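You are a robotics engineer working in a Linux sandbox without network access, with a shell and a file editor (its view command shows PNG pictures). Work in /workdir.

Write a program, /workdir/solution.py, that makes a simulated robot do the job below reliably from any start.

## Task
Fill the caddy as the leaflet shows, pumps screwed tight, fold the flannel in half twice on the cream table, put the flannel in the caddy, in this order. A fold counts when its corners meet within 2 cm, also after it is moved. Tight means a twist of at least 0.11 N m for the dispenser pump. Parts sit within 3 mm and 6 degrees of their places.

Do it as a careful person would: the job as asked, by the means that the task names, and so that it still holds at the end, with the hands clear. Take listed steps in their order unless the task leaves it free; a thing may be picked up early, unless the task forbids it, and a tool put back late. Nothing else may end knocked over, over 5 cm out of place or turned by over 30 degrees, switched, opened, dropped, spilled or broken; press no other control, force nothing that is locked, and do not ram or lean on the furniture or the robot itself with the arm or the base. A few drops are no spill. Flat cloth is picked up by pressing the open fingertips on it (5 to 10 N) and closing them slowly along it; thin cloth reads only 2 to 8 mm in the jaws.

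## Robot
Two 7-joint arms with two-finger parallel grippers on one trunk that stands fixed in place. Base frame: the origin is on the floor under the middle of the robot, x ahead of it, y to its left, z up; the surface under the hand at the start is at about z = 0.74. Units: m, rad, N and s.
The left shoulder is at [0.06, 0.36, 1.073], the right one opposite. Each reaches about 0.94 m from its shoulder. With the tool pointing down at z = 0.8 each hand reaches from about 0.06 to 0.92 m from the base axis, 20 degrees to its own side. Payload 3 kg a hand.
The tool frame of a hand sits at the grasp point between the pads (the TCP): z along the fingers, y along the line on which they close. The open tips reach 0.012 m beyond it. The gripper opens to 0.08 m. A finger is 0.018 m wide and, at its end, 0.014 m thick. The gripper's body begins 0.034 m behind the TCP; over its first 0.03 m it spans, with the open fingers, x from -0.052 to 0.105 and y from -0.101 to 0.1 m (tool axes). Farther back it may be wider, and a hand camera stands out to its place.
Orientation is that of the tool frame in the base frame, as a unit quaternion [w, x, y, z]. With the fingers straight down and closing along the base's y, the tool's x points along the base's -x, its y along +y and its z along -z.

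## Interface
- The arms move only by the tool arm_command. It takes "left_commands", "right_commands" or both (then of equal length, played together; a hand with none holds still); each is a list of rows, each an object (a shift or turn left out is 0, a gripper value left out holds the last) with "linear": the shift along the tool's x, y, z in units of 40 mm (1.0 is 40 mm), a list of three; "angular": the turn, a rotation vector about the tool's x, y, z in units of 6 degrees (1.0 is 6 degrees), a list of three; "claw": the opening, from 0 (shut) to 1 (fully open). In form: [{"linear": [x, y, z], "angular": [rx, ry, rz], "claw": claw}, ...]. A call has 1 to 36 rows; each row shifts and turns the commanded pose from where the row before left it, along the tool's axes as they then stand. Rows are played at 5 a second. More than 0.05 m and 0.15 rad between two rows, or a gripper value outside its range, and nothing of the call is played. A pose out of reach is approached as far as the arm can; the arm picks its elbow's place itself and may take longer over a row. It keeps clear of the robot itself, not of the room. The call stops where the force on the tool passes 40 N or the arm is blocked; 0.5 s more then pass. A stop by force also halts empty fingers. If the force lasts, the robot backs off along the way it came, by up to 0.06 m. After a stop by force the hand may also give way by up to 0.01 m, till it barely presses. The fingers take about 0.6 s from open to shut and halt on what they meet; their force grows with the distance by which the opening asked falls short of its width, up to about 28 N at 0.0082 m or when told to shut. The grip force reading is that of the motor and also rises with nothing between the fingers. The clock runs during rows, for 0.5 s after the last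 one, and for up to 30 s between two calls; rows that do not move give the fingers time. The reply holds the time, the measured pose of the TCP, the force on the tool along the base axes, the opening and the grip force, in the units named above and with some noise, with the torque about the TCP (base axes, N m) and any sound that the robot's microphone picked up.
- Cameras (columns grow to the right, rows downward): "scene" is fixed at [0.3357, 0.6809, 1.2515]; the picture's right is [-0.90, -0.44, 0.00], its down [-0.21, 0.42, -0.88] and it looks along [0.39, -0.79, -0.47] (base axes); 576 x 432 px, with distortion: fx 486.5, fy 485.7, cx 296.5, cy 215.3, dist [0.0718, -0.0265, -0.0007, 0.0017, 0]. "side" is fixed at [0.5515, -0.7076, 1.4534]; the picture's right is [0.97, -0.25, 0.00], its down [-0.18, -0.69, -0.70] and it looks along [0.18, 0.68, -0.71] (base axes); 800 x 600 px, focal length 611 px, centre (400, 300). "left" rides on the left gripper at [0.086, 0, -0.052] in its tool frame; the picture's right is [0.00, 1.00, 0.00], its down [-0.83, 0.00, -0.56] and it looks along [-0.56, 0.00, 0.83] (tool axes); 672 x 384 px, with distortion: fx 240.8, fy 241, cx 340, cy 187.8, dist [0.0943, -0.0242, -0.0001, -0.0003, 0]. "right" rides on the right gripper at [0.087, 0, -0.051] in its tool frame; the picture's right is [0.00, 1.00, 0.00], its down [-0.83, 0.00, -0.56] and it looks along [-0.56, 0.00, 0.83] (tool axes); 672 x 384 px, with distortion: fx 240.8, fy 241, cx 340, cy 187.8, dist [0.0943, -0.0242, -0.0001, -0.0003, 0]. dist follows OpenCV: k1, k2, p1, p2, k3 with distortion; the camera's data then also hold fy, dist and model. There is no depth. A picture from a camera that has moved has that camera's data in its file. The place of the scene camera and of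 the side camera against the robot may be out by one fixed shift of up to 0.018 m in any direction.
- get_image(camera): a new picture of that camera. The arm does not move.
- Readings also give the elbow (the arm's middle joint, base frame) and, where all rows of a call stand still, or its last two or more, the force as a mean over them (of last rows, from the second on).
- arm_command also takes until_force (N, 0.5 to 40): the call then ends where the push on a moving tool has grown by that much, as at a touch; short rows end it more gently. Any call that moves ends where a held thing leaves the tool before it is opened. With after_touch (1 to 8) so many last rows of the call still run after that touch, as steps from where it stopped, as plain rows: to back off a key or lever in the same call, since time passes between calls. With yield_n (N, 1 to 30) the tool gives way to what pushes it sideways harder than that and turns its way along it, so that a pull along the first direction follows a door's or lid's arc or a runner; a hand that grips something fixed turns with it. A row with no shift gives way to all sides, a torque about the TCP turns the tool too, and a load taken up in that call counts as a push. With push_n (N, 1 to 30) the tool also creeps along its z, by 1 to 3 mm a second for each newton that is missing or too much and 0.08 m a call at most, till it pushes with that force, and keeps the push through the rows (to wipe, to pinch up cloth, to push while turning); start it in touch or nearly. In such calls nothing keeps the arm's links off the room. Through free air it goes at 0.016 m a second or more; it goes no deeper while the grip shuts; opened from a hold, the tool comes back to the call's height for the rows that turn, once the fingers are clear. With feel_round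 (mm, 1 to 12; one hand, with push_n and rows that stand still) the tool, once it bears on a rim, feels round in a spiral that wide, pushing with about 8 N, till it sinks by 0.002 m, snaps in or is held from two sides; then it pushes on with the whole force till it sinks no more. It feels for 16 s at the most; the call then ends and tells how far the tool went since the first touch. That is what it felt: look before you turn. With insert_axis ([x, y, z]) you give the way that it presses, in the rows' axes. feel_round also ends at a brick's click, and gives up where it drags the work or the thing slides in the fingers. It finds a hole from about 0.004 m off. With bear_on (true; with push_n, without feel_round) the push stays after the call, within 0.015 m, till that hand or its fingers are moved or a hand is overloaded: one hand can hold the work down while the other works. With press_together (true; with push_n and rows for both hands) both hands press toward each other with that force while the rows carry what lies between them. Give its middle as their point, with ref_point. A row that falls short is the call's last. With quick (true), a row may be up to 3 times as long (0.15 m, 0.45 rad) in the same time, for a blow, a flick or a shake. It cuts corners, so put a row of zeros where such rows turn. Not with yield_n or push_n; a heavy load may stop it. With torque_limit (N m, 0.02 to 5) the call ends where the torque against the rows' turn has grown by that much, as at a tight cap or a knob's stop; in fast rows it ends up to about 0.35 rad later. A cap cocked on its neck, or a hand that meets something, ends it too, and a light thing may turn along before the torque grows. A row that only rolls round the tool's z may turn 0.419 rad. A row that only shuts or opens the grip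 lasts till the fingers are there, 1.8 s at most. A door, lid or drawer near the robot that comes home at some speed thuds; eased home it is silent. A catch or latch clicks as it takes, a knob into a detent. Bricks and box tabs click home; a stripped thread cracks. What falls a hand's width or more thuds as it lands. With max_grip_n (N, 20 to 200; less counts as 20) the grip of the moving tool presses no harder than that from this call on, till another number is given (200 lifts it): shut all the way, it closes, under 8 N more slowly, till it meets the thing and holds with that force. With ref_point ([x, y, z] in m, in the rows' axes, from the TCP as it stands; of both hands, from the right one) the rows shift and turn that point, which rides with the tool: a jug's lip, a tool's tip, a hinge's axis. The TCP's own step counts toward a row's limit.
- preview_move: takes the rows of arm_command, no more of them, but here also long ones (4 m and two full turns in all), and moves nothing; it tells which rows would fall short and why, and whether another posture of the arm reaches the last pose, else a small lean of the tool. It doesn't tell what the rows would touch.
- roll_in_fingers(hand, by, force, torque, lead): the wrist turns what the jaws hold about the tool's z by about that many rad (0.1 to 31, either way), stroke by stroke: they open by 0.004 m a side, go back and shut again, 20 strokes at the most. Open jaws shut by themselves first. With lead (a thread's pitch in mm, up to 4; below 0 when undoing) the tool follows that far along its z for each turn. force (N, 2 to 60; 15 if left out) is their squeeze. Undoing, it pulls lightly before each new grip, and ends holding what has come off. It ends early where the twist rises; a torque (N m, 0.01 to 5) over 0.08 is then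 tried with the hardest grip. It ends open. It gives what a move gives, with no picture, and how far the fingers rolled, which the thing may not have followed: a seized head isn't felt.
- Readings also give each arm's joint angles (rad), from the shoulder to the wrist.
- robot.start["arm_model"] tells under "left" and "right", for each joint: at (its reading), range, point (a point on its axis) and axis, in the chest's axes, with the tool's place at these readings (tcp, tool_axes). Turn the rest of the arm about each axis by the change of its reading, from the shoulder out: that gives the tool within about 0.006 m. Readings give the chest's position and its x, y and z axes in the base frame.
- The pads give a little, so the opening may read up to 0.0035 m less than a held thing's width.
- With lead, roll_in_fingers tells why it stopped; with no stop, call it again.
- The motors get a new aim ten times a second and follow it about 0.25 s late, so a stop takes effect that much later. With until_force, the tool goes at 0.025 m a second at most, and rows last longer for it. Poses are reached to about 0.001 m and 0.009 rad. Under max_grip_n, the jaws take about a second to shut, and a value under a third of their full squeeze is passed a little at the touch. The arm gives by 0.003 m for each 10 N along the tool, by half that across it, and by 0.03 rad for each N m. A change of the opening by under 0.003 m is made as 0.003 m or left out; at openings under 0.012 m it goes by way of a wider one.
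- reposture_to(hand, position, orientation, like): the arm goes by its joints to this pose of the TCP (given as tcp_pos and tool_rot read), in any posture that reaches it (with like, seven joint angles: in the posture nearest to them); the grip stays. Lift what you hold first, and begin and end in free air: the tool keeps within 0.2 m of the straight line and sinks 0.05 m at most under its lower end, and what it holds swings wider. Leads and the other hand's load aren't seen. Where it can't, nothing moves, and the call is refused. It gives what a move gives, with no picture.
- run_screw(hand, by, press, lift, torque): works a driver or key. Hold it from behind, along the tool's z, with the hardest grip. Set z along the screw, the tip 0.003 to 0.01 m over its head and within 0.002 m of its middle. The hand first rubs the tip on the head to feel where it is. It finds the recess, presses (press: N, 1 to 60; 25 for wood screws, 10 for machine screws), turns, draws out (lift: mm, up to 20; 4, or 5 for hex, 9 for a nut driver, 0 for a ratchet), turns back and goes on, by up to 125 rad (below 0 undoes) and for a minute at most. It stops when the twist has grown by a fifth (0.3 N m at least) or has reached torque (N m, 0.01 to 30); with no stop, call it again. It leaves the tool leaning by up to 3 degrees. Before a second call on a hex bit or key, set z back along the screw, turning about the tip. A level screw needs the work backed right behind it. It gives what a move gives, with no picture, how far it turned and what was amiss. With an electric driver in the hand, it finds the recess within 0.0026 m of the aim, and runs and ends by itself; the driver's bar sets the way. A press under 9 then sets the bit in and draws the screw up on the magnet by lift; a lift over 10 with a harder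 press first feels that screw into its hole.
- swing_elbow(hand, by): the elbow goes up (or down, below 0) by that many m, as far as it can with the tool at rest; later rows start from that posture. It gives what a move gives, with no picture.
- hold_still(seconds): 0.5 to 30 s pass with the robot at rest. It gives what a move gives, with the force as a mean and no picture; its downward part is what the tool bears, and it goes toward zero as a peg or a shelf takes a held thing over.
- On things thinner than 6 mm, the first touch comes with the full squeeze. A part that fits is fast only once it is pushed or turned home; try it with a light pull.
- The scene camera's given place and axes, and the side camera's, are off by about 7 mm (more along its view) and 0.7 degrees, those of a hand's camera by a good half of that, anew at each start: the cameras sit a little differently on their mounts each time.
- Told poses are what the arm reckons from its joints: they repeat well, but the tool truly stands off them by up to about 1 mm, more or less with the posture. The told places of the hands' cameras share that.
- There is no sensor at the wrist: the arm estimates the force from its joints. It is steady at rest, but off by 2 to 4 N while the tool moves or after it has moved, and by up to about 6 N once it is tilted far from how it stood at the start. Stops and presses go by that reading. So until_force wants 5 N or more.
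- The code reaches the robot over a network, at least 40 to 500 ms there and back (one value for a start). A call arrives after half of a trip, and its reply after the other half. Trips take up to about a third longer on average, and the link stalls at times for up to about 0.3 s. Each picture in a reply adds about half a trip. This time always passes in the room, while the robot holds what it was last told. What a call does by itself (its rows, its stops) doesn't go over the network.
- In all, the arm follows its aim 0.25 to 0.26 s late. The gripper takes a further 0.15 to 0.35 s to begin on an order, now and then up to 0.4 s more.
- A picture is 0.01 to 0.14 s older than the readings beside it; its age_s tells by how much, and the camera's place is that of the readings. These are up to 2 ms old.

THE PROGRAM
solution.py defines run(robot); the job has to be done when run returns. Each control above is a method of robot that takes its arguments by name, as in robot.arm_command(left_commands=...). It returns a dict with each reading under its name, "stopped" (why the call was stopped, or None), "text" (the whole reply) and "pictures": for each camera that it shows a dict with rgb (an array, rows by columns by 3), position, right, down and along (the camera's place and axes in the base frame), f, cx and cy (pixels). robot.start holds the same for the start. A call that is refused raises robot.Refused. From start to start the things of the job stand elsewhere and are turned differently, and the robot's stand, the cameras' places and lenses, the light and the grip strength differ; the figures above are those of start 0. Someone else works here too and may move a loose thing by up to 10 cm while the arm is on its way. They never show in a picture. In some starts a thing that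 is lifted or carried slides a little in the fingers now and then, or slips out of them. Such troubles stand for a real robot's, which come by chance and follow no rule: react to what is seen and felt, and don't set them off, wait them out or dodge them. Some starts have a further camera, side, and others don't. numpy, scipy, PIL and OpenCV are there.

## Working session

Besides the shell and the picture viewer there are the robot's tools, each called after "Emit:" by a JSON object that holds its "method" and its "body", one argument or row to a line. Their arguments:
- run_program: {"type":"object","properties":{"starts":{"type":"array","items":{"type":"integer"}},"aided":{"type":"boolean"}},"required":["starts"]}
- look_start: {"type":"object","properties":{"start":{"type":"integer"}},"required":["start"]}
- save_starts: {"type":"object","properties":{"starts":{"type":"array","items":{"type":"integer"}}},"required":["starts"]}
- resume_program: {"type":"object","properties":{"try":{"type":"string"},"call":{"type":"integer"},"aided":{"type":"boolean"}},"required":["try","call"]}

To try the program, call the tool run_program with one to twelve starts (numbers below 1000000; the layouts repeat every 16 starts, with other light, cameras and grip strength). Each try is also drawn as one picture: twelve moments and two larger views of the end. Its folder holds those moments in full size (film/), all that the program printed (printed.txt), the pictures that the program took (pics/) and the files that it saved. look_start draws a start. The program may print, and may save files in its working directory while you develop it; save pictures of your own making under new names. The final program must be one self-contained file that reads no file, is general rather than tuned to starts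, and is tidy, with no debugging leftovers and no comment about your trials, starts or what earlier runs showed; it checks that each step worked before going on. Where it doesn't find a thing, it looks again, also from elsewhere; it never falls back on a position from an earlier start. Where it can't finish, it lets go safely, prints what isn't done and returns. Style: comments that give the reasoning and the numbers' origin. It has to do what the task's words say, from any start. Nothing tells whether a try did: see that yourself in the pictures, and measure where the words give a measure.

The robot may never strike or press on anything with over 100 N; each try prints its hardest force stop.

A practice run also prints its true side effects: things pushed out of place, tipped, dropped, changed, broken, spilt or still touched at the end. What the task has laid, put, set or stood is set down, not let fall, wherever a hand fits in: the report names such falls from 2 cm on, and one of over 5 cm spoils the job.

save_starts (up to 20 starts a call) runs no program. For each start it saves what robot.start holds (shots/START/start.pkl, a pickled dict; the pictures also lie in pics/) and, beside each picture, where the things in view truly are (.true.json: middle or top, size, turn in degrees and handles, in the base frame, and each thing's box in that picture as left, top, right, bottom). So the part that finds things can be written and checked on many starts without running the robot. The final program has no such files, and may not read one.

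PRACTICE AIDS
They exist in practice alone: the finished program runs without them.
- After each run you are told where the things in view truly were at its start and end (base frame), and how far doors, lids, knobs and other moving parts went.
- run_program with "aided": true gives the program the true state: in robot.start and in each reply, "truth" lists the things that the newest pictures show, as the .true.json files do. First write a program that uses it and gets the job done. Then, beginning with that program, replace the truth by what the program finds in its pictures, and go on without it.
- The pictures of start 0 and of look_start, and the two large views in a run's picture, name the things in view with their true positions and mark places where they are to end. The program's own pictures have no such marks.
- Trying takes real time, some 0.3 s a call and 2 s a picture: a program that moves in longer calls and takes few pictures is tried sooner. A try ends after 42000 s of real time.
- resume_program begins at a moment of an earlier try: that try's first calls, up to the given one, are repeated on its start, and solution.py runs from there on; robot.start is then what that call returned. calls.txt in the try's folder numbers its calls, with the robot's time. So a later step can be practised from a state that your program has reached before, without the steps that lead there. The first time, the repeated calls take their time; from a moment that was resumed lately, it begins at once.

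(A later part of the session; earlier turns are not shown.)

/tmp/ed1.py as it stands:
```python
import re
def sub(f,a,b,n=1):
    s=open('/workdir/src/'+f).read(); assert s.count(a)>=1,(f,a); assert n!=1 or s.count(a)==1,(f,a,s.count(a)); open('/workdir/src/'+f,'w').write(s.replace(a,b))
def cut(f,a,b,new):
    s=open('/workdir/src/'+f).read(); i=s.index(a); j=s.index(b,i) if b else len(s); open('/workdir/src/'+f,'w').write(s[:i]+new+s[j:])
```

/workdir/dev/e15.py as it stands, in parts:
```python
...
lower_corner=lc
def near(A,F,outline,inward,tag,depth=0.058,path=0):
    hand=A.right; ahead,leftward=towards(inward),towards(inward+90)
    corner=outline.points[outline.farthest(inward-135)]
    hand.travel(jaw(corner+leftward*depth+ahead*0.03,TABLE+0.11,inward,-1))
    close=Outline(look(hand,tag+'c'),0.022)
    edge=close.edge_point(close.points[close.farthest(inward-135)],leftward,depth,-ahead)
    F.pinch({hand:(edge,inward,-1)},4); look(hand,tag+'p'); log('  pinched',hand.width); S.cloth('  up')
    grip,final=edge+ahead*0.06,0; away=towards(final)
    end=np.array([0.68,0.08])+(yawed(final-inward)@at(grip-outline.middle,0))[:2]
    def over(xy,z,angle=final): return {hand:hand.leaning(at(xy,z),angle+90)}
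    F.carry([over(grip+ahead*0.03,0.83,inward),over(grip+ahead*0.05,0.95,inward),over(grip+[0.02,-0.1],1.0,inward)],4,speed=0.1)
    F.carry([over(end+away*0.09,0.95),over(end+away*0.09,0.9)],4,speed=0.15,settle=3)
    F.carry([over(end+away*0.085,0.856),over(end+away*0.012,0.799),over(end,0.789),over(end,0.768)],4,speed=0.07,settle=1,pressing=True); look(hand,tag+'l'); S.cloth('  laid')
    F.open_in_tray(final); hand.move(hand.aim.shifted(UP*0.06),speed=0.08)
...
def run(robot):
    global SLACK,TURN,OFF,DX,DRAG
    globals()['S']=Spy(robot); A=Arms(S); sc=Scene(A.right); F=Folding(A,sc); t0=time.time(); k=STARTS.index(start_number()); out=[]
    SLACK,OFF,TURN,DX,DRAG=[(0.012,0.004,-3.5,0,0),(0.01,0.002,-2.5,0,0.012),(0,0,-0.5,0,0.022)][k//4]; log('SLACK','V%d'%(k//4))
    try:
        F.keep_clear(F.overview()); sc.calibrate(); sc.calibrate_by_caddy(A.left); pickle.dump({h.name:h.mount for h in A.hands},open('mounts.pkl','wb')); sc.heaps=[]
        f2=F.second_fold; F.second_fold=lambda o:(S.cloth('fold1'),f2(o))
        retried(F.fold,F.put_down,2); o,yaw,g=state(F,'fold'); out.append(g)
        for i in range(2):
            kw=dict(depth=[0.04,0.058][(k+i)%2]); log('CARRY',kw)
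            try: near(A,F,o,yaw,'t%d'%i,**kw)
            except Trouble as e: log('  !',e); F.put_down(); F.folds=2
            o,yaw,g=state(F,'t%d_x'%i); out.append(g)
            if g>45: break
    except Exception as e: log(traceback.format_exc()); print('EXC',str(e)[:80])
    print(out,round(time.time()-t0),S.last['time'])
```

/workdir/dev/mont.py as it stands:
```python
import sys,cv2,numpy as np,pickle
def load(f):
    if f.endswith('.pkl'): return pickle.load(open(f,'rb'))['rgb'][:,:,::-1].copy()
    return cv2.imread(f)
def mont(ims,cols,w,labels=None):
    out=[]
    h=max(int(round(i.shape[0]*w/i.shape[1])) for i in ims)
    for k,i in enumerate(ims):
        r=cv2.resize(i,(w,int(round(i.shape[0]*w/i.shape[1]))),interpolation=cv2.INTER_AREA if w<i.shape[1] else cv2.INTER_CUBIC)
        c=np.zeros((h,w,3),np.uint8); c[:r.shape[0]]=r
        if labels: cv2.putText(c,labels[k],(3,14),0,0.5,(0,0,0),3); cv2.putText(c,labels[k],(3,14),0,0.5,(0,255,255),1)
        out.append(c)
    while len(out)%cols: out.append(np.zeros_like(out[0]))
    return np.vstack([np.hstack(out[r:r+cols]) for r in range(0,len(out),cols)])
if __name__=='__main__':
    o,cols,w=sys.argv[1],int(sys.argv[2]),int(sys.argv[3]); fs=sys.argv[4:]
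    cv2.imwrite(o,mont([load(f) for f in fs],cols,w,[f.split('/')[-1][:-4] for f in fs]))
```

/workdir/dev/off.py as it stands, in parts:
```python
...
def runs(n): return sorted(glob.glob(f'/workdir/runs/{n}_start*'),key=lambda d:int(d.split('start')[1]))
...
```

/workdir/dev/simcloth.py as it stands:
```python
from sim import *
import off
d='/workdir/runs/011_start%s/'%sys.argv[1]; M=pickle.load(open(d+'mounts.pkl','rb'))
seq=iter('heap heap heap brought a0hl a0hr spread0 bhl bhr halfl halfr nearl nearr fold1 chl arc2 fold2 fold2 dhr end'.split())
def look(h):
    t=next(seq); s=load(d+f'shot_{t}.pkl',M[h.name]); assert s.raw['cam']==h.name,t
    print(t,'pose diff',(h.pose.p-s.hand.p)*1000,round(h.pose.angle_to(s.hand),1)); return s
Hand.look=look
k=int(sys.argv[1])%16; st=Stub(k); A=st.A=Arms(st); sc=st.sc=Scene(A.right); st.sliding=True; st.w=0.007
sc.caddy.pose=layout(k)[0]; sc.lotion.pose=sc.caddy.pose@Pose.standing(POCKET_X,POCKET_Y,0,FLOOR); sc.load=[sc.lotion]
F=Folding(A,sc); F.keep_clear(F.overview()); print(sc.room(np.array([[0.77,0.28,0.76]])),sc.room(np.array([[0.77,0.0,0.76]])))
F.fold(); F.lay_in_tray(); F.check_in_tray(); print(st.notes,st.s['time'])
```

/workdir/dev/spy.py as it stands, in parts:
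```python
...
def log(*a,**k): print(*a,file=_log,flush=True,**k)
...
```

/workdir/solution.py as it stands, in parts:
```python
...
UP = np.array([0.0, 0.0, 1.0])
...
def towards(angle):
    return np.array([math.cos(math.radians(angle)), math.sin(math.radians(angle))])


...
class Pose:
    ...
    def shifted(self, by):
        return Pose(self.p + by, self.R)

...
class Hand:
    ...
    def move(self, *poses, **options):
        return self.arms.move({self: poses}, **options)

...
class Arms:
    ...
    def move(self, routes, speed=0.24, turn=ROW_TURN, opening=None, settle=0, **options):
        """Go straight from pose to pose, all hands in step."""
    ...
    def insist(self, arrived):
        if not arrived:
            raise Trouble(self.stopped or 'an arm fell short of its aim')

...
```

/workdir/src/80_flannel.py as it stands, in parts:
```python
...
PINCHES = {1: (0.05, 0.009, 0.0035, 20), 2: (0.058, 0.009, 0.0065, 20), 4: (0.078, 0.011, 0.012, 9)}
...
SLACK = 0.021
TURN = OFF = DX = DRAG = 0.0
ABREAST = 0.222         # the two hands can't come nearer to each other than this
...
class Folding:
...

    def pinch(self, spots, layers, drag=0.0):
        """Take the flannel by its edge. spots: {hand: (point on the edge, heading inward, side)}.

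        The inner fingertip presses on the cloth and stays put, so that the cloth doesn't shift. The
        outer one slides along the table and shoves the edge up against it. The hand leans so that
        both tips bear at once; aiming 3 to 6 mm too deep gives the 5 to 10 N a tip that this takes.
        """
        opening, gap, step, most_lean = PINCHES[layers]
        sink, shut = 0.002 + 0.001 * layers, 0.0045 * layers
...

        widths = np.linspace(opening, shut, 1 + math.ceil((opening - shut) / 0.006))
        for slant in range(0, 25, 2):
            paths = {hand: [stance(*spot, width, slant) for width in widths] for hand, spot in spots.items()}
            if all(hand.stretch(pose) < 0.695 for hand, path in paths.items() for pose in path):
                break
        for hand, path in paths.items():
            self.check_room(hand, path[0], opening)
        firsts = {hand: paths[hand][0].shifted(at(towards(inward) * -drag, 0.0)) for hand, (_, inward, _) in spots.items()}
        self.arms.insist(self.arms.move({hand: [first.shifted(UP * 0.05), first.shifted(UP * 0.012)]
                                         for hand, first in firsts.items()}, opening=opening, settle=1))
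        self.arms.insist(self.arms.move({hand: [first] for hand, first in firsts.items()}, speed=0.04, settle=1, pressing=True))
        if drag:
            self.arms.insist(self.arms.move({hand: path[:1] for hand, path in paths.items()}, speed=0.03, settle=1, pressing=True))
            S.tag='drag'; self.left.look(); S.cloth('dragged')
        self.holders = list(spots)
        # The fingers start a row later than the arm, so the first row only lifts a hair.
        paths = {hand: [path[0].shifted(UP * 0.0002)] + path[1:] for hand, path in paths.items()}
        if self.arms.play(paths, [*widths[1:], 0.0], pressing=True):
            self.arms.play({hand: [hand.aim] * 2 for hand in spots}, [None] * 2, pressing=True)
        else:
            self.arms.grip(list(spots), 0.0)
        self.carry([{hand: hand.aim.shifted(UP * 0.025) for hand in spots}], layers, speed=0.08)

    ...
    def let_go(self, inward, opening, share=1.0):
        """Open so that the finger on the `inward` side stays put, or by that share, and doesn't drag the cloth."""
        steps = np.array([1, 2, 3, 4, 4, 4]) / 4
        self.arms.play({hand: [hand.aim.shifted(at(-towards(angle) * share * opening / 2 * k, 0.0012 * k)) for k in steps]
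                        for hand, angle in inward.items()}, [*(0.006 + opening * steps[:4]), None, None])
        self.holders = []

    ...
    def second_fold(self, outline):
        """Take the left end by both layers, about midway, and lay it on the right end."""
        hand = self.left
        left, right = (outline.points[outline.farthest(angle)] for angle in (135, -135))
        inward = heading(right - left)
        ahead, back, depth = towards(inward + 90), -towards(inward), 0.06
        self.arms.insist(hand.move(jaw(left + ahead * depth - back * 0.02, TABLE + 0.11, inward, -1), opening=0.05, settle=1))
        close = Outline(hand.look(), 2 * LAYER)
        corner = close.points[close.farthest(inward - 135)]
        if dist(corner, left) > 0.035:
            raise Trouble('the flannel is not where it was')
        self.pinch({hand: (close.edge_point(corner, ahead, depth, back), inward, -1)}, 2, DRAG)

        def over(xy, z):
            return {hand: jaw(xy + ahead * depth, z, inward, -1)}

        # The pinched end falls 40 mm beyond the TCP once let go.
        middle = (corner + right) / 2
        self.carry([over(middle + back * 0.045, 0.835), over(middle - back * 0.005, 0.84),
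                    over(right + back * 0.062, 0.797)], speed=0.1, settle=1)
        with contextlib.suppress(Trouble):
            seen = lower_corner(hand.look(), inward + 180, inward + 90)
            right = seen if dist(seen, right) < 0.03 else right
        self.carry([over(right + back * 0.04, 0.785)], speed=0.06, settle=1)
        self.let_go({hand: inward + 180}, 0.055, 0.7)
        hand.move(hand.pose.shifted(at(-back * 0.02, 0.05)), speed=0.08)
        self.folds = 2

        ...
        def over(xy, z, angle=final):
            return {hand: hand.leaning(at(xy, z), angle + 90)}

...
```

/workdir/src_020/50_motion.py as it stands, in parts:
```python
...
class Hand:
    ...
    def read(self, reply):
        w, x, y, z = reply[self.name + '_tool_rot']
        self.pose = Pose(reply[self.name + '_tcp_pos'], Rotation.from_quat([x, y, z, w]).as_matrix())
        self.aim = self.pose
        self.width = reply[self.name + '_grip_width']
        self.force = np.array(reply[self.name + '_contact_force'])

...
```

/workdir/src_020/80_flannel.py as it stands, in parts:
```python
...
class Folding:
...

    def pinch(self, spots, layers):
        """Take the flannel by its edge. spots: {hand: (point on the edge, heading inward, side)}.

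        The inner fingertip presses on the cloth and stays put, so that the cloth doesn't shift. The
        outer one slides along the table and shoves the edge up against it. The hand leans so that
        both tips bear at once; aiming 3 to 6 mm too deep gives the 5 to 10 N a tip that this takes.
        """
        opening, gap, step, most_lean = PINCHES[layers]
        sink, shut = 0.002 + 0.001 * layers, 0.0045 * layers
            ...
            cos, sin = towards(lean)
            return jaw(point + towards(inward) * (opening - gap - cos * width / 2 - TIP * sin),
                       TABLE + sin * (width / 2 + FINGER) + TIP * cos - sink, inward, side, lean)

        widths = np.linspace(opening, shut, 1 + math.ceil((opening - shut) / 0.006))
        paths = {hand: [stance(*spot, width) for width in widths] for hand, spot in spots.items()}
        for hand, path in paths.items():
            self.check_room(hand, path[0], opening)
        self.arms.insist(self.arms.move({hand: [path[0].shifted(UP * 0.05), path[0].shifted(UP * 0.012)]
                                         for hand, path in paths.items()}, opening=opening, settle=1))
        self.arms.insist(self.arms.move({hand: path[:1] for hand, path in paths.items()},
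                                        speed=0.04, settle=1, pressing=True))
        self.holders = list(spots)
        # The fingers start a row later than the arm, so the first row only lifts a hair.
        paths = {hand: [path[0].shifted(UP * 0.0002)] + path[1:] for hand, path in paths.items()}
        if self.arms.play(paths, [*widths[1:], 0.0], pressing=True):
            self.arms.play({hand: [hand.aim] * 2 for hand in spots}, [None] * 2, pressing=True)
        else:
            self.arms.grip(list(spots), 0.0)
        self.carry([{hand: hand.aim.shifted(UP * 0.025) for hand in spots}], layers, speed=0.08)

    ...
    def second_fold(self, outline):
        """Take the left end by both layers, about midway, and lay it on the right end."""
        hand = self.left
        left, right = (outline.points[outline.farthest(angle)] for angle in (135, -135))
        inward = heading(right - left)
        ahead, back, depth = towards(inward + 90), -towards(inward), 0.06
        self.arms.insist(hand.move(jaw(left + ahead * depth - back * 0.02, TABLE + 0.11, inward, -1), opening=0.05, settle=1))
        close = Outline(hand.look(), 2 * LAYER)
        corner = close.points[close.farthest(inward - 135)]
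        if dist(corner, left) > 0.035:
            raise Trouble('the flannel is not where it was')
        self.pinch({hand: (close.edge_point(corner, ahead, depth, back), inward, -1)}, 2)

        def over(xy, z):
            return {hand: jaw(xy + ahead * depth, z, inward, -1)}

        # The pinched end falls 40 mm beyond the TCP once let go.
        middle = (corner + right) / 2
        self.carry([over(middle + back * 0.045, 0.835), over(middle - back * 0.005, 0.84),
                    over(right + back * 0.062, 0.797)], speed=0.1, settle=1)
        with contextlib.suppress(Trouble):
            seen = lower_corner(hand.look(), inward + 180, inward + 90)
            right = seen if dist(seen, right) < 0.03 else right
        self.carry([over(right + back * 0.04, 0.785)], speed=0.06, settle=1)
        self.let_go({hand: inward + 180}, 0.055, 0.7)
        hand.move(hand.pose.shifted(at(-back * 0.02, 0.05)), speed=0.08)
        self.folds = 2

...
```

```bash
cd /workdir; cat > /tmp/t8.py <<'EOF'
from off import *
import re
rows=[]
for b in sys.argv[1:]:
  for d in runs(b):
    L=open(d+'/log.txt').read()
    C=lambda t:[np.array(eval(m)) for m in re.findall(r'^'+t+r' cloth (\[\[.*\]\])',L,re.M)]
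    if not C('fold'): continue
    f=C('fold')[-1]; o=np.argsort(-f[:,2]); f=f[o]; a=C('fold1')[-1][o]
    m=re.findall(r'^   cloth (\[\[.*\]\]).*#(\d+)',L,re.M)[-1]; h=np.array(eval(m[0]))[o]; n=int(m[1])
    R={int(l.split()[0][1:]):l for l in open(d+'/rows.txt')}
    P=lambda k:np.array(eval(re.findall(r' p=(\[.*?\])',R[k])[0]))
    w=float(re.findall(r' w=(\S+)',R[n-1])[0])
    k0=max(k for k in R if k<n and float(re.findall(r' w=(\S+)',R[k])[0])>0.05)
    g=lambda v:' '.join('%4d'%x for x in np.round(np.array(v)*1000))
    rows.append(((f[1]-f[0])[1],'%s/%-3s %-5s L%s inner %3d w%.1f | held c0%s c1%s | fall c0%s c1%s | c1-c0%s | len %s'%(b,d[23:],re.findall('SLACK (.*)',L)[0],g((a[1]-a[0])[:2]),round((a[0,1]-P(k0)[1]+0.029)*1000),w*1000,g(h[0]-P(n-1)),g(h[1]-P(n-1)),g((f[0]-P(n+1))[:2]),g((f[1]-P(n+1))[:2]),g((f[1]-f[0])[1:2]),g([(a[0]-a[3])[1]]))))
for r in sorted(rows): print(r[1])
EOF
./py /tmp/t8.py 024 025 026 027
```

```text
027/32  V1    L   3  -11 inner  47 w4.9 | held c0 -46   11    7 c1 -56   -5    4 | fall c0 -66  -16 c1 -52  -40 | c1-c0 -24 | len  275
027/53  V2    L  -1   -2 inner  43 w4.1 | held c0 -44   17   -1 c1 -55    4    4 | fall c0 -48   -8 c1 -58  -31 | c1-c0 -23 | len  276
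025/20  -1.5  L   3  -10 inner  47 w8.8 | held c0 -51   24  -12 c1 -41   24   -3 | fall c0 -60  -38 c1 -53  -59 | c1-c0 -21 | len  276
027/20  V1    L   5  -11 inner  43 w4.8 | held c0 -45   12    5 c1 -55    2    4 | fall c0 -63  -15 c1 -52  -36 | c1-c0 -21 | len  276
027/21  V1    L   4  -13 inner  44 w5.1 | held c0 -43   18    8 c1 -56   -6    4 | fall c0 -66  -21 c1 -52  -41 | c1-c0 -20 | len  274
025/53  -3    L   3  -13 inner  49 w6.2 | held c0 -50   23    2 c1 -41   -2   35 | fall c0 -59  -41 c1 -54  -60 | c1-c0 -19 | len  275
026/36  V1    L  -1  -19 inner  47 w11.4 | held c0 -47   34   -2 c1 -45    5   29 | fall c0 -60  -34 c1 -56  -52 | c1-c0 -18 | len  274
025/48  -3    L   5   -9 inner  49 w12.7 | held c0 -51   26    6 c1 -44   22   12 | fall c0 -59  -33 c1 -55  -51 | c1-c0 -18 | len  276
026/20  V1    L   2  -19 inner  46 w6.8 | held c0 -50   28  -12 c1 -51   13   24 | fall c0 -60  -36 c1 -52  -54 | c1-c0 -18 | len  274
025/0   0     L  -5  -11 inner  49 w8.6 | held c0 -54   22   -9 c1 -55   22    8 | fall c0 -59  -42 c1 -60  -59 | c1-c0 -17 | len  275
025/52  -3    L   7   -9 inner  47 w8.8 | held c0 -44   32   -7 c1 -47   -5   26 | fall c0 -62  -36 c1 -53  -54 | c1-c0 -17 | len  272
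027/37  V2    L  -9   -3 inner  43 w4.2 | held c0 -52    6   -9 c1 -60   -5   -1 | fall c0 -51  -21 c1 -59  -38 | c1-c0 -17 | len  277
025/21  -1.5  L   1  -10 inner  47 w13.3 | held c0 -52   26    3 c1 -55   11   17 | fall c0 -60  -34 c1 -60  -50 | c1-c0 -16 | len  275
026/48  V0    L   5  -18 inner  49 w6.7 | held c0 -48   35  -11 c1 -55    5   16 | fall c0 -62  -37 c1 -54  -53 | c1-c0 -16 | len  276
027/36  V1    L   2  -11 inner  44 w4.9 | held c0 -33   29   11 c1 -45  -13   17 | fall c0 -48  -24 c1 -60  -40 | c1-c0 -16 | len  276
027/48  V2    L  -1   -1 inner  45 w4.0 | held c0 -58    9   -4 c1 -61   -5    0 | fall c0 -61   -7 c1 -63  -22 | c1-c0 -16 | len  276
025/36  -1.5  L   2   -9 inner  49 w8.7 | held c0 -49   24  -13 c1 -47   23   -1 | fall c0 -58  -37 c1 -54  -52 | c1-c0 -15 | len  275
027/16  V0    L   5  -16 inner  48 w6.8 | held c0 -48   30  -11 c1 -54    1   17 | fall c0 -61  -33 c1 -54  -48 | c1-c0 -15 | len  276
027/52  V2    L  -5   -3 inner  46 w3.6 | held c0 -52   -2  -20 c1 -56  -13  -14 | fall c0 -52   -4 c1 -57  -19 | c1-c0 -15 | len  274
027/0   V0    L   6  -17 inner  48 w6.9 | held c0 -51   25  -11 c1 -53   -3   18 | fall c0 -60  -38 c1 -53  -52 | c1-c0 -14 | len  275
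025/5   0     L  -2  -13 inner  49 w9.7 | held c0 -51   28   -1 c1 -57   15   12 | fall c0 -60  -38 c1 -60  -52 | c1-c0 -14 | len  276
026/4   V1    L  -4  -27 inner  50 w7.4 | held c0 -52   25  -15 c1 -64    2   14 | fall c0 -62  -34 c1 -62  -48 | c1-c0 -14 | len  275
025/16  0     L  -2  -12 inner  48 w13.6 | held c0 -52   21    3 c1 -56    3   17 | fall c0 -58  -39 c1 -59  -52 | c1-c0 -13 | len  275
025/32  -1.5  L  -4  -14 inner  49 w6.6 | held c0 -49   24  -13 c1 -62    3   20 | fall c0 -59  -46 c1 -61  -59 | c1-c0 -13 | len  276
026/37  V2    L   3  -25 inner  46 w6.5 | held c0 -47   24  -12 c1 -52  -13   16 | fall c0 -56  -43 c1 -51  -56 | c1-c0 -13 | len  277
025/4   0     L  -4  -15 inner  51 w14.2 | held c0 -55   28   -8 c1 -62   16    7 | fall c0 -62  -37 c1 -64  -49 | c1-c0 -12 | len  276
026/5   V2    L   2  -24 inner  45 w6.7 | held c0 -54   26   -6 c1 -57  -10   13 | fall c0 -61  -34 c1 -57  -46 | c1-c0 -12 | len  275
026/0   V0    L  -1  -19 inner  50 w6.9 | held c0 -52   24  -10 c1 -58   -7   20 | fall c0 -62  -42 c1 -60  -53 | c1-c0 -11 | len  276
026/52  V1    L  -3  -29 inner  48 w6.9 | held c0 -48   27  -11 c1 -61  -10   10 | fall c0 -60  -38 c1 -60  -49 | c1-c0 -11 | len  276
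027/4   V0    L  -1  -18 inner  50 w6.9 | held c0 -53   20  -10 c1 -58  -10   19 | fall c0 -58  -39 c1 -56  -49 | c1-c0 -10 | len  275
026/21  V2    L  -1  -30 inner  47 w7.0 | held c0 -49   29  -15 c1 -58   -7    6 | fall c0 -64  -32 c1 -57  -40 | c1-c0  -8 | len  274
027/5   V0    L  -1  -18 inner  48 w6.7 | held c0 -49   23  -10 c1 -57   -8   17 | fall c0 -58  -40 c1 -57  -48 | c1-c0  -8 | len  277
024/0   0.016 L  -4  -21 inner  49 w6.9 | held c0 -49   21   -7 c1 -58  -11   16 | fall c0 -55  -39 c1 -58  -41 | c1-c0  -2 | len  275
024/53  0.024 L   0  -33 inner  48 w6.5 | held c0 -51   24   -5 c1 -54  -10    8 | fall c0 -61  -35 c1 -58  -35 | c1-c0   0 | len  276
026/32  V0    L  -1  -26 inner  49 w6.2 | held c0 -49   22  -11 c1 -48  -15   14 | fall c0 -56  -40 c1 -54  -40 | c1-c0   0 | len  276
026/53  V2    L  -1  -32 inner  49 w6.5 | held c0 -50   26  -11 c1 -58  -11    4 | fall c0 -60  -36 c1 -57  -36 | c1-c0   0 | len  275
024/20  0.02  L   3  -25 inner  49 w7.0 | held c0 -55   23    3 c1 -53   -6   12 | fall c0 -60  -36 c1 -56  -35 | c1-c0   1 | len  278
024/21  0.02  L   0  -23 inner  45 w7.0 | held c0 -53   21   -9 c1 -56  -10    7 | fall c0 -59  -38 c1 -58  -37 | c1-c0   1 | len  275
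024/32  0.02  L  -1  -24 inner  48 w6.5 | held c0 -49   24   -8 c1 -50  -13   10 | fall c0 -58  -38 c1 -57  -36 | c1-c0   2 | len  276
024/5   0.016 L  -4  -24 inner  50 w6.7 | held c0 -47   28  -17 c1 -63  -17    8 | fall c0 -60  -41 c1 -64  -39 | c1-c0   2 | len  277
026/16  V0    L   0  -22 inner  49 w7.0 | held c0 -48   31  -11 c1 -56   -6   14 | fall c0 -61  -40 c1 -59  -38 | c1-c0   2 | len  278
024/52  0.024 L  -2  -32 inner  47 w6.9 | held c0 -51   26   -9 c1 -56   -7    6 | fall c0 -59  -37 c1 -57  -34 | c1-c0   3 | len  275
024/4   0.016 L  -3  -22 inner  49 w7.0 | held c0 -49   28  -15 c1 -64   -8    6 | fall c0 -60  -40 c1 -64  -35 | c1-c0   5 | len  276
024/48  0.024 L   0  -29 inner  51 w6.8 | held c0 -51   25  -14 c1 -58  -14    8 | fall c0 -61  -44 c1 -59  -39 | c1-c0   5 | len  275
024/16  0.016 L  -5  -22 inner  46 w6.8 | held c0 -49   27   -8 c1 -64   -8    7 | fall c0 -57  -40 c1 -63  -34 | c1-c0   6 | len  275
024/36  0.02  L  -3  -26 inner  50 w6.9 | held c0 -50   26  -16 c1 -63  -11    2 | fall c0 -61  -37 c1 -65  -31 | c1-c0   6 | len  276
024/37  0.024 L  -3  -32 inner  46 w7.0 | held c0 -47   26   -9 c1 -55   -6    7 | fall c0 -58  -42 c1 -57  -36 | c1-c0   6 | len  279
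```

```bash
cd /workdir; cat > /tmp/mc.py <<'EOF'
from off import *
import re
D={}
for b in ('024','025','026','027'):
  for d in runs(b):
    L=open(d+'/log.txt').read()
    st=[np.array(eval(m)) for m in re.findall(r'STATE \S+ (\[\[.*\]\]) z',L)]
    for i,dep in enumerate(re.findall(r"'depth': (0.\d+)",L)):
        if len(st)>i+1 and st[i][2,0]<12 and abs(st[i][0,1])<13: D.setdefault((i,dep),[]).append(st[i+1]-st[i])
for k in sorted(D): a=np.array(D[k]); print(k,len(a),'mean',a.mean(0).ravel(),'sd',a.std(0).ravel())
rng=np.random.default_rng(0); A=np.array(sum(D.values(),[])); A=A[rng.integers(len(A),size=20000)]
def rate(c):
    q=np.array(c)+A+rng.normal(0,2,A.shape); q[:,:2]+=rng.normal(0,2,(len(A),1,2)); q=np.concatenate([q,np.zeros((len(A),1,2))],1)
    g=np.linalg.norm(q[:,:,None]-q[:,None],axis=3); return (g.max((1,2))<=20).mean().round(2), (g[:,[0,1,2,3],[1,2,3,0]].max(1)<=20).mean().round(2)
for name,c in [('zero',[(0,0)]*3),('good',[(2,-2),(1,0),(6,-4)]),('good+3',[(5,-2),(4,0),(6,-4)]),('good c2=3',[(2,-2),(2,0),(3,-3)]),('good c2=0',[(1,-2),(1,0),(0,-3)]),('good c2=9',[(5,-2),(4,0),(9,-4)]),('low',[(3,2),(3,-9),(6,-6)]),('low c2=3',[(2,1),(2,-10),(3,-5)])]: print(name,rate(c))
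EOF
./py /tmp/mc.py
```

```text
(0, '0.04') 18 mean [-0.28  0.72 -1.06  1.39  1.28 -0.06] sd [7.66 4.65 6.   3.68 4.85 2.99]
(0, '0.058') 17 mean [-3.12  1.12 -2.71  0.18  1.12 -1.12] sd [5.67 2.54 4.81 3.96 2.65 2.93]
(1, '0.04') 17 mean [4.53 0.82 3.29 1.   1.35 0.06] sd [3.36 4.84 2.27 4.54 3.72 3.73]
(1, '0.058') 15 mean [-3.07  2.4  -1.47  0.93 -0.13 -0.87] sd [7.23 3.81 6.26 3.99 6.91 3.48]
zero (np.float64(0.97), np.float64(0.98))
good (np.float64(0.91), np.float64(0.94))
good+3 (np.float64(0.93), np.float64(0.94))
good c2=3 (np.float64(0.96), np.float64(0.97))
good c2=0 (np.float64(0.97), np.float64(0.98))
good c2=9 (np.float64(0.87), np.float64(0.9))
low (np.float64(0.84), np.float64(0.93))
low c2=3 (np.float64(0.89), np.float64(0.94))
```

```bash
cd /workdir; for f in 7 8 9 10; do echo "== e$f"; awk '/^def fold2/{p=1} p&&/^def /&&!/^def fold2/{p=0} p' dev/e$f.py | cut -c1-260; done; grep -n "^V2\|^F2\|^R2" -A2 dev/e7.py dev/e8.py dev/e9.py | cut -c1-260; awk '/^def stroke/,/^VARIANTS/' dev/e12.py | cut -c1-240
```

```text
== e7
def fold2(S,A,k):
    L=A.left
    for V in (V2[k%6],V2[(k+1+k//6)%6],V2[(k+3)%6]):
        c=S.cloth(); l,r=c[:2,:2].mean(0),c[2:,:2].mean(0); v=unit(l-r); a=heading(-v); u=towards(a+90)
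        l=l+v*max((c[:2,:2]-l)@v)
        pinch(S,A,{L:(l+u*V['d'],a,-1)},V,under=0.004,tag='c'); 
        depth=V['op']+V['outer']; g=L.pose.xy.copy(); L.move(Pose(at(g-v*0.015,0.82),tool(a+90)),speed=0.1); c=S.cloth('lift2'); log('w',L.width)
        if min(c[:2,2])>0.765 and L.width>0.002: break
        L.move(Pose(at(g,0.768),tool(a+90)),speed=0.1); release(S,A,{L:a},0.04,1); L.move(L.pose.raised_to(0.83))
    e=r+u*V['d']+v*(depth-0.014); mid=(g+e)/2; rad=dist(g,e)/2
    L.move(*[Pose(at(mid+v*rad*math.cos(t),0.77+0.85*rad*math.sin(t)),tool(a+90)) for t in np.radians([55,90,120,150])],speed=0.1,settle=1); c=S.cloth('arc2'); look(S,L,'arc2')
    e=c[2:,:2].mean(0)+u*V['d']+v*(depth-0.014)
    L.move(Pose(at(e,0.778),tool(a+90)),speed=0.06,settle=1); S.cloth('placed2'); look(S,L,'placed2'); log('tcp',L.pose.p,'depth',depth)
    release(S,A,{L:a+180},0.04,1); S.cloth('opened2')
== e8
def fold2(A,o):
    L=A.left; d=T['d2']; l,r=o.points[o.farthest(135)],o.points[o.farthest(-135)]; a=heading(r-l); u=towards(a+90); v=-towards(a)
    L.move(jaw(l+u*d-v*0.02,0.85,a,-1),opening=0.05,settle=1); o=Outline(look(L,'chl'),0.012); l=o.points[o.farthest(a+180+45)]
    near=o.points[np.abs((o.points-l)@u-d)<0.012]; p=l+u*d+v*((near-l)@v).max(); log('end',l,p)
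    edge_pinch(A,{L:(p,a,-1)},T['op2'],T['anchor2'],2); look(L,'cpl'); S.cloth('lift2')
    z=T['z2']; e=r+u*d+v*T['off2']; mid=(l+r)/2+u*d
    L.move(jaw(mid+v*0.045,0.835,a,-1),jaw(mid-v*0.005,0.84,a,-1),jaw(e+v*0.022,z+0.012,a,-1),speed=0.1,settle=1)
    c,n=fl_(look(L,'arc2'),a+180,a+90,(r,0)); S.cloth('arc2'); log('meas',c,n,L.pose.p)
    L.move(jaw(c+u*d+v*T['off2'],z,a,-1),speed=0.06,settle=1)
    c,n=fl_(look(L,'placed2'),a+180,a+90,(c,0)); S.cloth('placed2'); log('meas',c,n,L.pose.p)
    release(A,{L:a+180},0.055,0.7); S.cloth('opened2'); look(L,'opened2')
    L.move(L.pose.shifted(at(-v*0.02,0.05)),speed=0.08)
== e9
def fold2(A,o):
    L=A.left; d=T['d2']; l,r=o.points[o.farthest(135)],o.points[o.farthest(-135)]; a=heading(r-l); u=towards(a+90); v=-towards(a)
    for attempt in range(3):
        L.move(jaw(l+u*d-v*0.02,0.85,a,-1),opening=0.05,settle=1); o=Outline(look(L,'chl'),0.012); l=o.points[o.farthest(a+180+45)]
        near=o.points[np.abs((o.points-l)@u-d)<0.012]; p=l+u*d+v*((near-l)@v).max(); log('end',l,p)
        ok=edge_pinch(A,{L:(p,a,-1)},T['op2'],T['anchor2'],2,T['delta2'],tag='c%d'%attempt); look(L,'cpl'); S.cloth('lift2')
        if ok: break
        L.grip(0.05)
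    else: raise Trouble('no pinch 2')
    z=T['z2']; e=r+u*d+v*T['off2']; mid=(l+r)/2+u*d
    L.move(jaw(mid+v*0.045,0.835,a,-1),jaw(mid-v*0.005,0.84,a,-1),jaw(e+v*0.022,z+0.012,a,-1),speed=0.1,settle=1)
    c,n=fl_(look(L,'arc2'),a+180,a+90,(r,0)); S.cloth('arc2'); log('meas',c,n,L.pose.p)
    L.move(jaw(c+u*d+v*T['off2'],z,a,-1),speed=0.06,settle=1)
    c,n=fl_(look(L,'placed2'),a+180,a+90,(c,0)); S.cloth('placed2'); log('meas',c,n,L.pose.p)
    release(A,{L:a+180},0.055,0.7); S.cloth('opened2'); look(L,'opened2')
    L.move(L.pose.shifted(at(-v*0.02,0.05)),speed=0.08)
== e10
def fold2(A,o):
    L=A.left; d=T['d2']; l,r=o.points[o.farthest(135)],o.points[o.farthest(-135)]; a=heading(r-l); u=towards(a+90); v=-towards(a)
    for attempt in range(3):
        L.move(jaw(l+u*d-v*0.02,0.85,a,-1),opening=0.05,settle=1); o=Outline(look(L,'chl'),0.012); l=o.points[o.farthest(a+180+45)]
        near=o.points[np.abs((o.points-l)@u-d)<0.012]; p=l+u*d+v*((near-l)@v).max(); log('end',l,p)
        ok=edge_pinch(A,{L:(p,a,-1)},T['op2'],T['anchor2'],2,T['delta2'],tag='c%d'%attempt); look(L,'cpl'); S.cloth('lift2')
        if ok: break
        L.grip(0.05)
    else: raise Trouble('no pinch 2')
    z=T['z2']; e=r+u*d+v*T['off2']; mid=(l+r)/2+u*d
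    L.move(jaw(mid+v*0.045,0.835,a,-1),jaw(mid-v*0.005,0.84,a,-1),jaw(e+v*0.022,z+0.012,a,-1),speed=0.1,settle=1)
    c,n=fl_(look(L,'arc2'),a+180,a+90,(r,0)); S.cloth('arc2'); log('meas',c,n,L.pose.p)
    L.move(jaw(c+u*d+v*T['off2'],z,a,-1),speed=0.06,settle=1)
    c,n=fl_(look(L,'placed2'),a+180,a+90,(c,0)); S.cloth('placed2'); log('meas',c,n,L.pose.p)
    release(A,{L:a+180},0.055,0.7); S.cloth('opened2'); look(L,'opened2')
    L.move(L.pose.shifted(at(-v*0.02,0.05)),speed=0.08)
dev/e7.py:85:V2=[dict(op=0.045,outer=-0.004,anchor=1,lean=11,d=0.05),dict(op=0.06,outer=-0.004,anchor=1,lean=8,d=0.03),dict(op=0.06,outer=0.008,anchor=0,lean=0,d=0.05),
dev/e7.py-86-    dict(op=0.045,outer=-0.004,anchor=0,lean=11,d=0.03),dict(op=0.06,outer=-0.004,anchor=1,lean=8,d=0.06),dict(op=0.036,outer=-0.004,anchor=1,lean=14,d=0.018)]
dev/e7.py-87-def fold2(S,A,k):
def stroke(A,F,o,yaw,tag,z,shift):
    R=A.right; corner=o.points[o.farthest(yaw-135)]; p=corner+towards(yaw)*0.03+towards(yaw+90)*0.045
    pose=Pose(at(p,z+TIP),tool(yaw+90)); R.travel(pose.raised_to(0.8),0.0); R.move(pose,speed=0.04,settle=2,pressing=True); log('  pressed',R.force,R.pose.p[2]-TIP); look(R,tag+'p'); S.cloth('  pressed')
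    R.move(pose.shifted(at(towards(yaw-90)*shift,0)),speed=0.02,settle=2,pressing=True); look(R,tag+'l'); S.cloth('  stroked'); R.move(R.aim.shifted(UP*0.05),speed=0.08)
def jog(A,F,o,yaw,tag,shift):
    R=A.right; corner=o.points[o.farthest(yaw-135)]; p=corner+towards(yaw)*0.035+towards(yaw-90)*0.018
    pose=Pose(at(p,TABLE+0.002+TIP),tool(yaw+90)); R.travel(pose.raised_to(0.8),0.02); R.move(pose,speed=0.06,settle=1)
    R.move(pose.shifted(at(towards(yaw+90)*(0.009+shift),0)),speed=0.02,settle=2); look(R,tag+'l'); S.cloth('  jogged'); R.move(pose,pose.shifted(UP*0.05),speed=0.08)
VARIANTS={'n7lo':dict(mode='near'),'n7hi':dict(mode='near',z=0.784,tilt=0),'r7lo':dict(mode='right'),'diag':dict(mode='diag'),
```

```bash
cd /workdir; cat > /tmp/e.py <<'EOF'
exec(open('/tmp/ed1.py').read())
f='80_flannel.py'
sub(f,"TURN = OFF = DX = DRAG = 0.0","TURN = OFF = DX = 0.0\nDEPTH2 = 0.06")
sub(f,"def pinch(self, spots, layers, drag=0.0):","def pinch(self, spots, layers):")
cut(f,"        firsts = {hand:","        self.holders = list(spots)",'''        self.arms.insist(self.arms.move({hand: [path[0].shifted(UP * 0.05), path[0].shifted(UP * 0.012)]
                                         for hand, path in paths.items()}, opening=opening, settle=1))
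        self.arms.insist(self.arms.move({hand: path[:1] for hand, path in paths.items()},
                                        speed=0.04, settle=1, pressing=True))
''')
sub(f,"inward, -1)}, 2, DRAG)","inward, -1)}, 2)")
sub(f,"-towards(inward), 0.06\n","-towards(inward), DEPTH2\n        fall = PINCHES[2][0] - 0.0205\n")
sub(f,"over(right + back * 0.062, 0.797)","over(right + back * (fall + 0.022), 0.797)")
sub(f,"over(right + back * 0.04, 0.785)","over(right + back * (fall + 0.003) + ahead * 0.002, 0.785)")
sub(f,"self.let_go({hand: inward + 180}, 0.055, 0.7)","self.let_go({hand: inward + 180}, PINCHES[2][0] - 0.003, 0.7)")
s=open('/workdir/dev/e15.py').read()
s=s.replace("global SLACK,TURN,OFF,DX,DRAG\n","global SLACK,TURN,OFF,DX,DEPTH2\n").replace("SLACK,OFF,TURN,DX,DRAG=[(0.012,0.004,-3.5,0,0),(0.01,0.002,-2.5,0,0.012),(0,0,-0.5,0,0.022)][k//4]","SLACK,OFF,TURN,DX=0.012,0.004,-3,-0.003; op,DEPTH2=[(0.058,0.038),(0.052,0.06),(0.072,0.06)][k%3]; PINCHES[2]=(op,)+PINCHES[2][1:]").replace("'V%d'%(k//4)","'V%d'%(k%3)").replace("depth=[0.04,0.058][(k+i)%2]","depth=0.058")
open('/workdir/dev/e15.py','w').write(s)
EOF
python3 /tmp/e.py; cat src/[0-9]*.py dev/spy.py dev/e15.py > solution.py; grep -n "k%3" solution.py;  ./py dev/simcloth.py 0 | tail -2 | cut -c1-100
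```

```text
2109:    SLACK,OFF,TURN,DX=0.012,0.004,-3,-0.003; op,DEPTH2=[(0.058,0.038),(0.052,0.06),(0.072,0.06)][k%3]; PINCHES[2]=(op,)+PINCHES[2][1:]; log('SLACK','V%d'%(k%3))
end pose diff [-21.6   -6.05  31.92] 6.7
[('FAR', array([0.66, 0.08, 0.77]), 0.578, 119), ('FAR', array([0.66, 0.05, 0.77]), 0.592, 124), ('F
```

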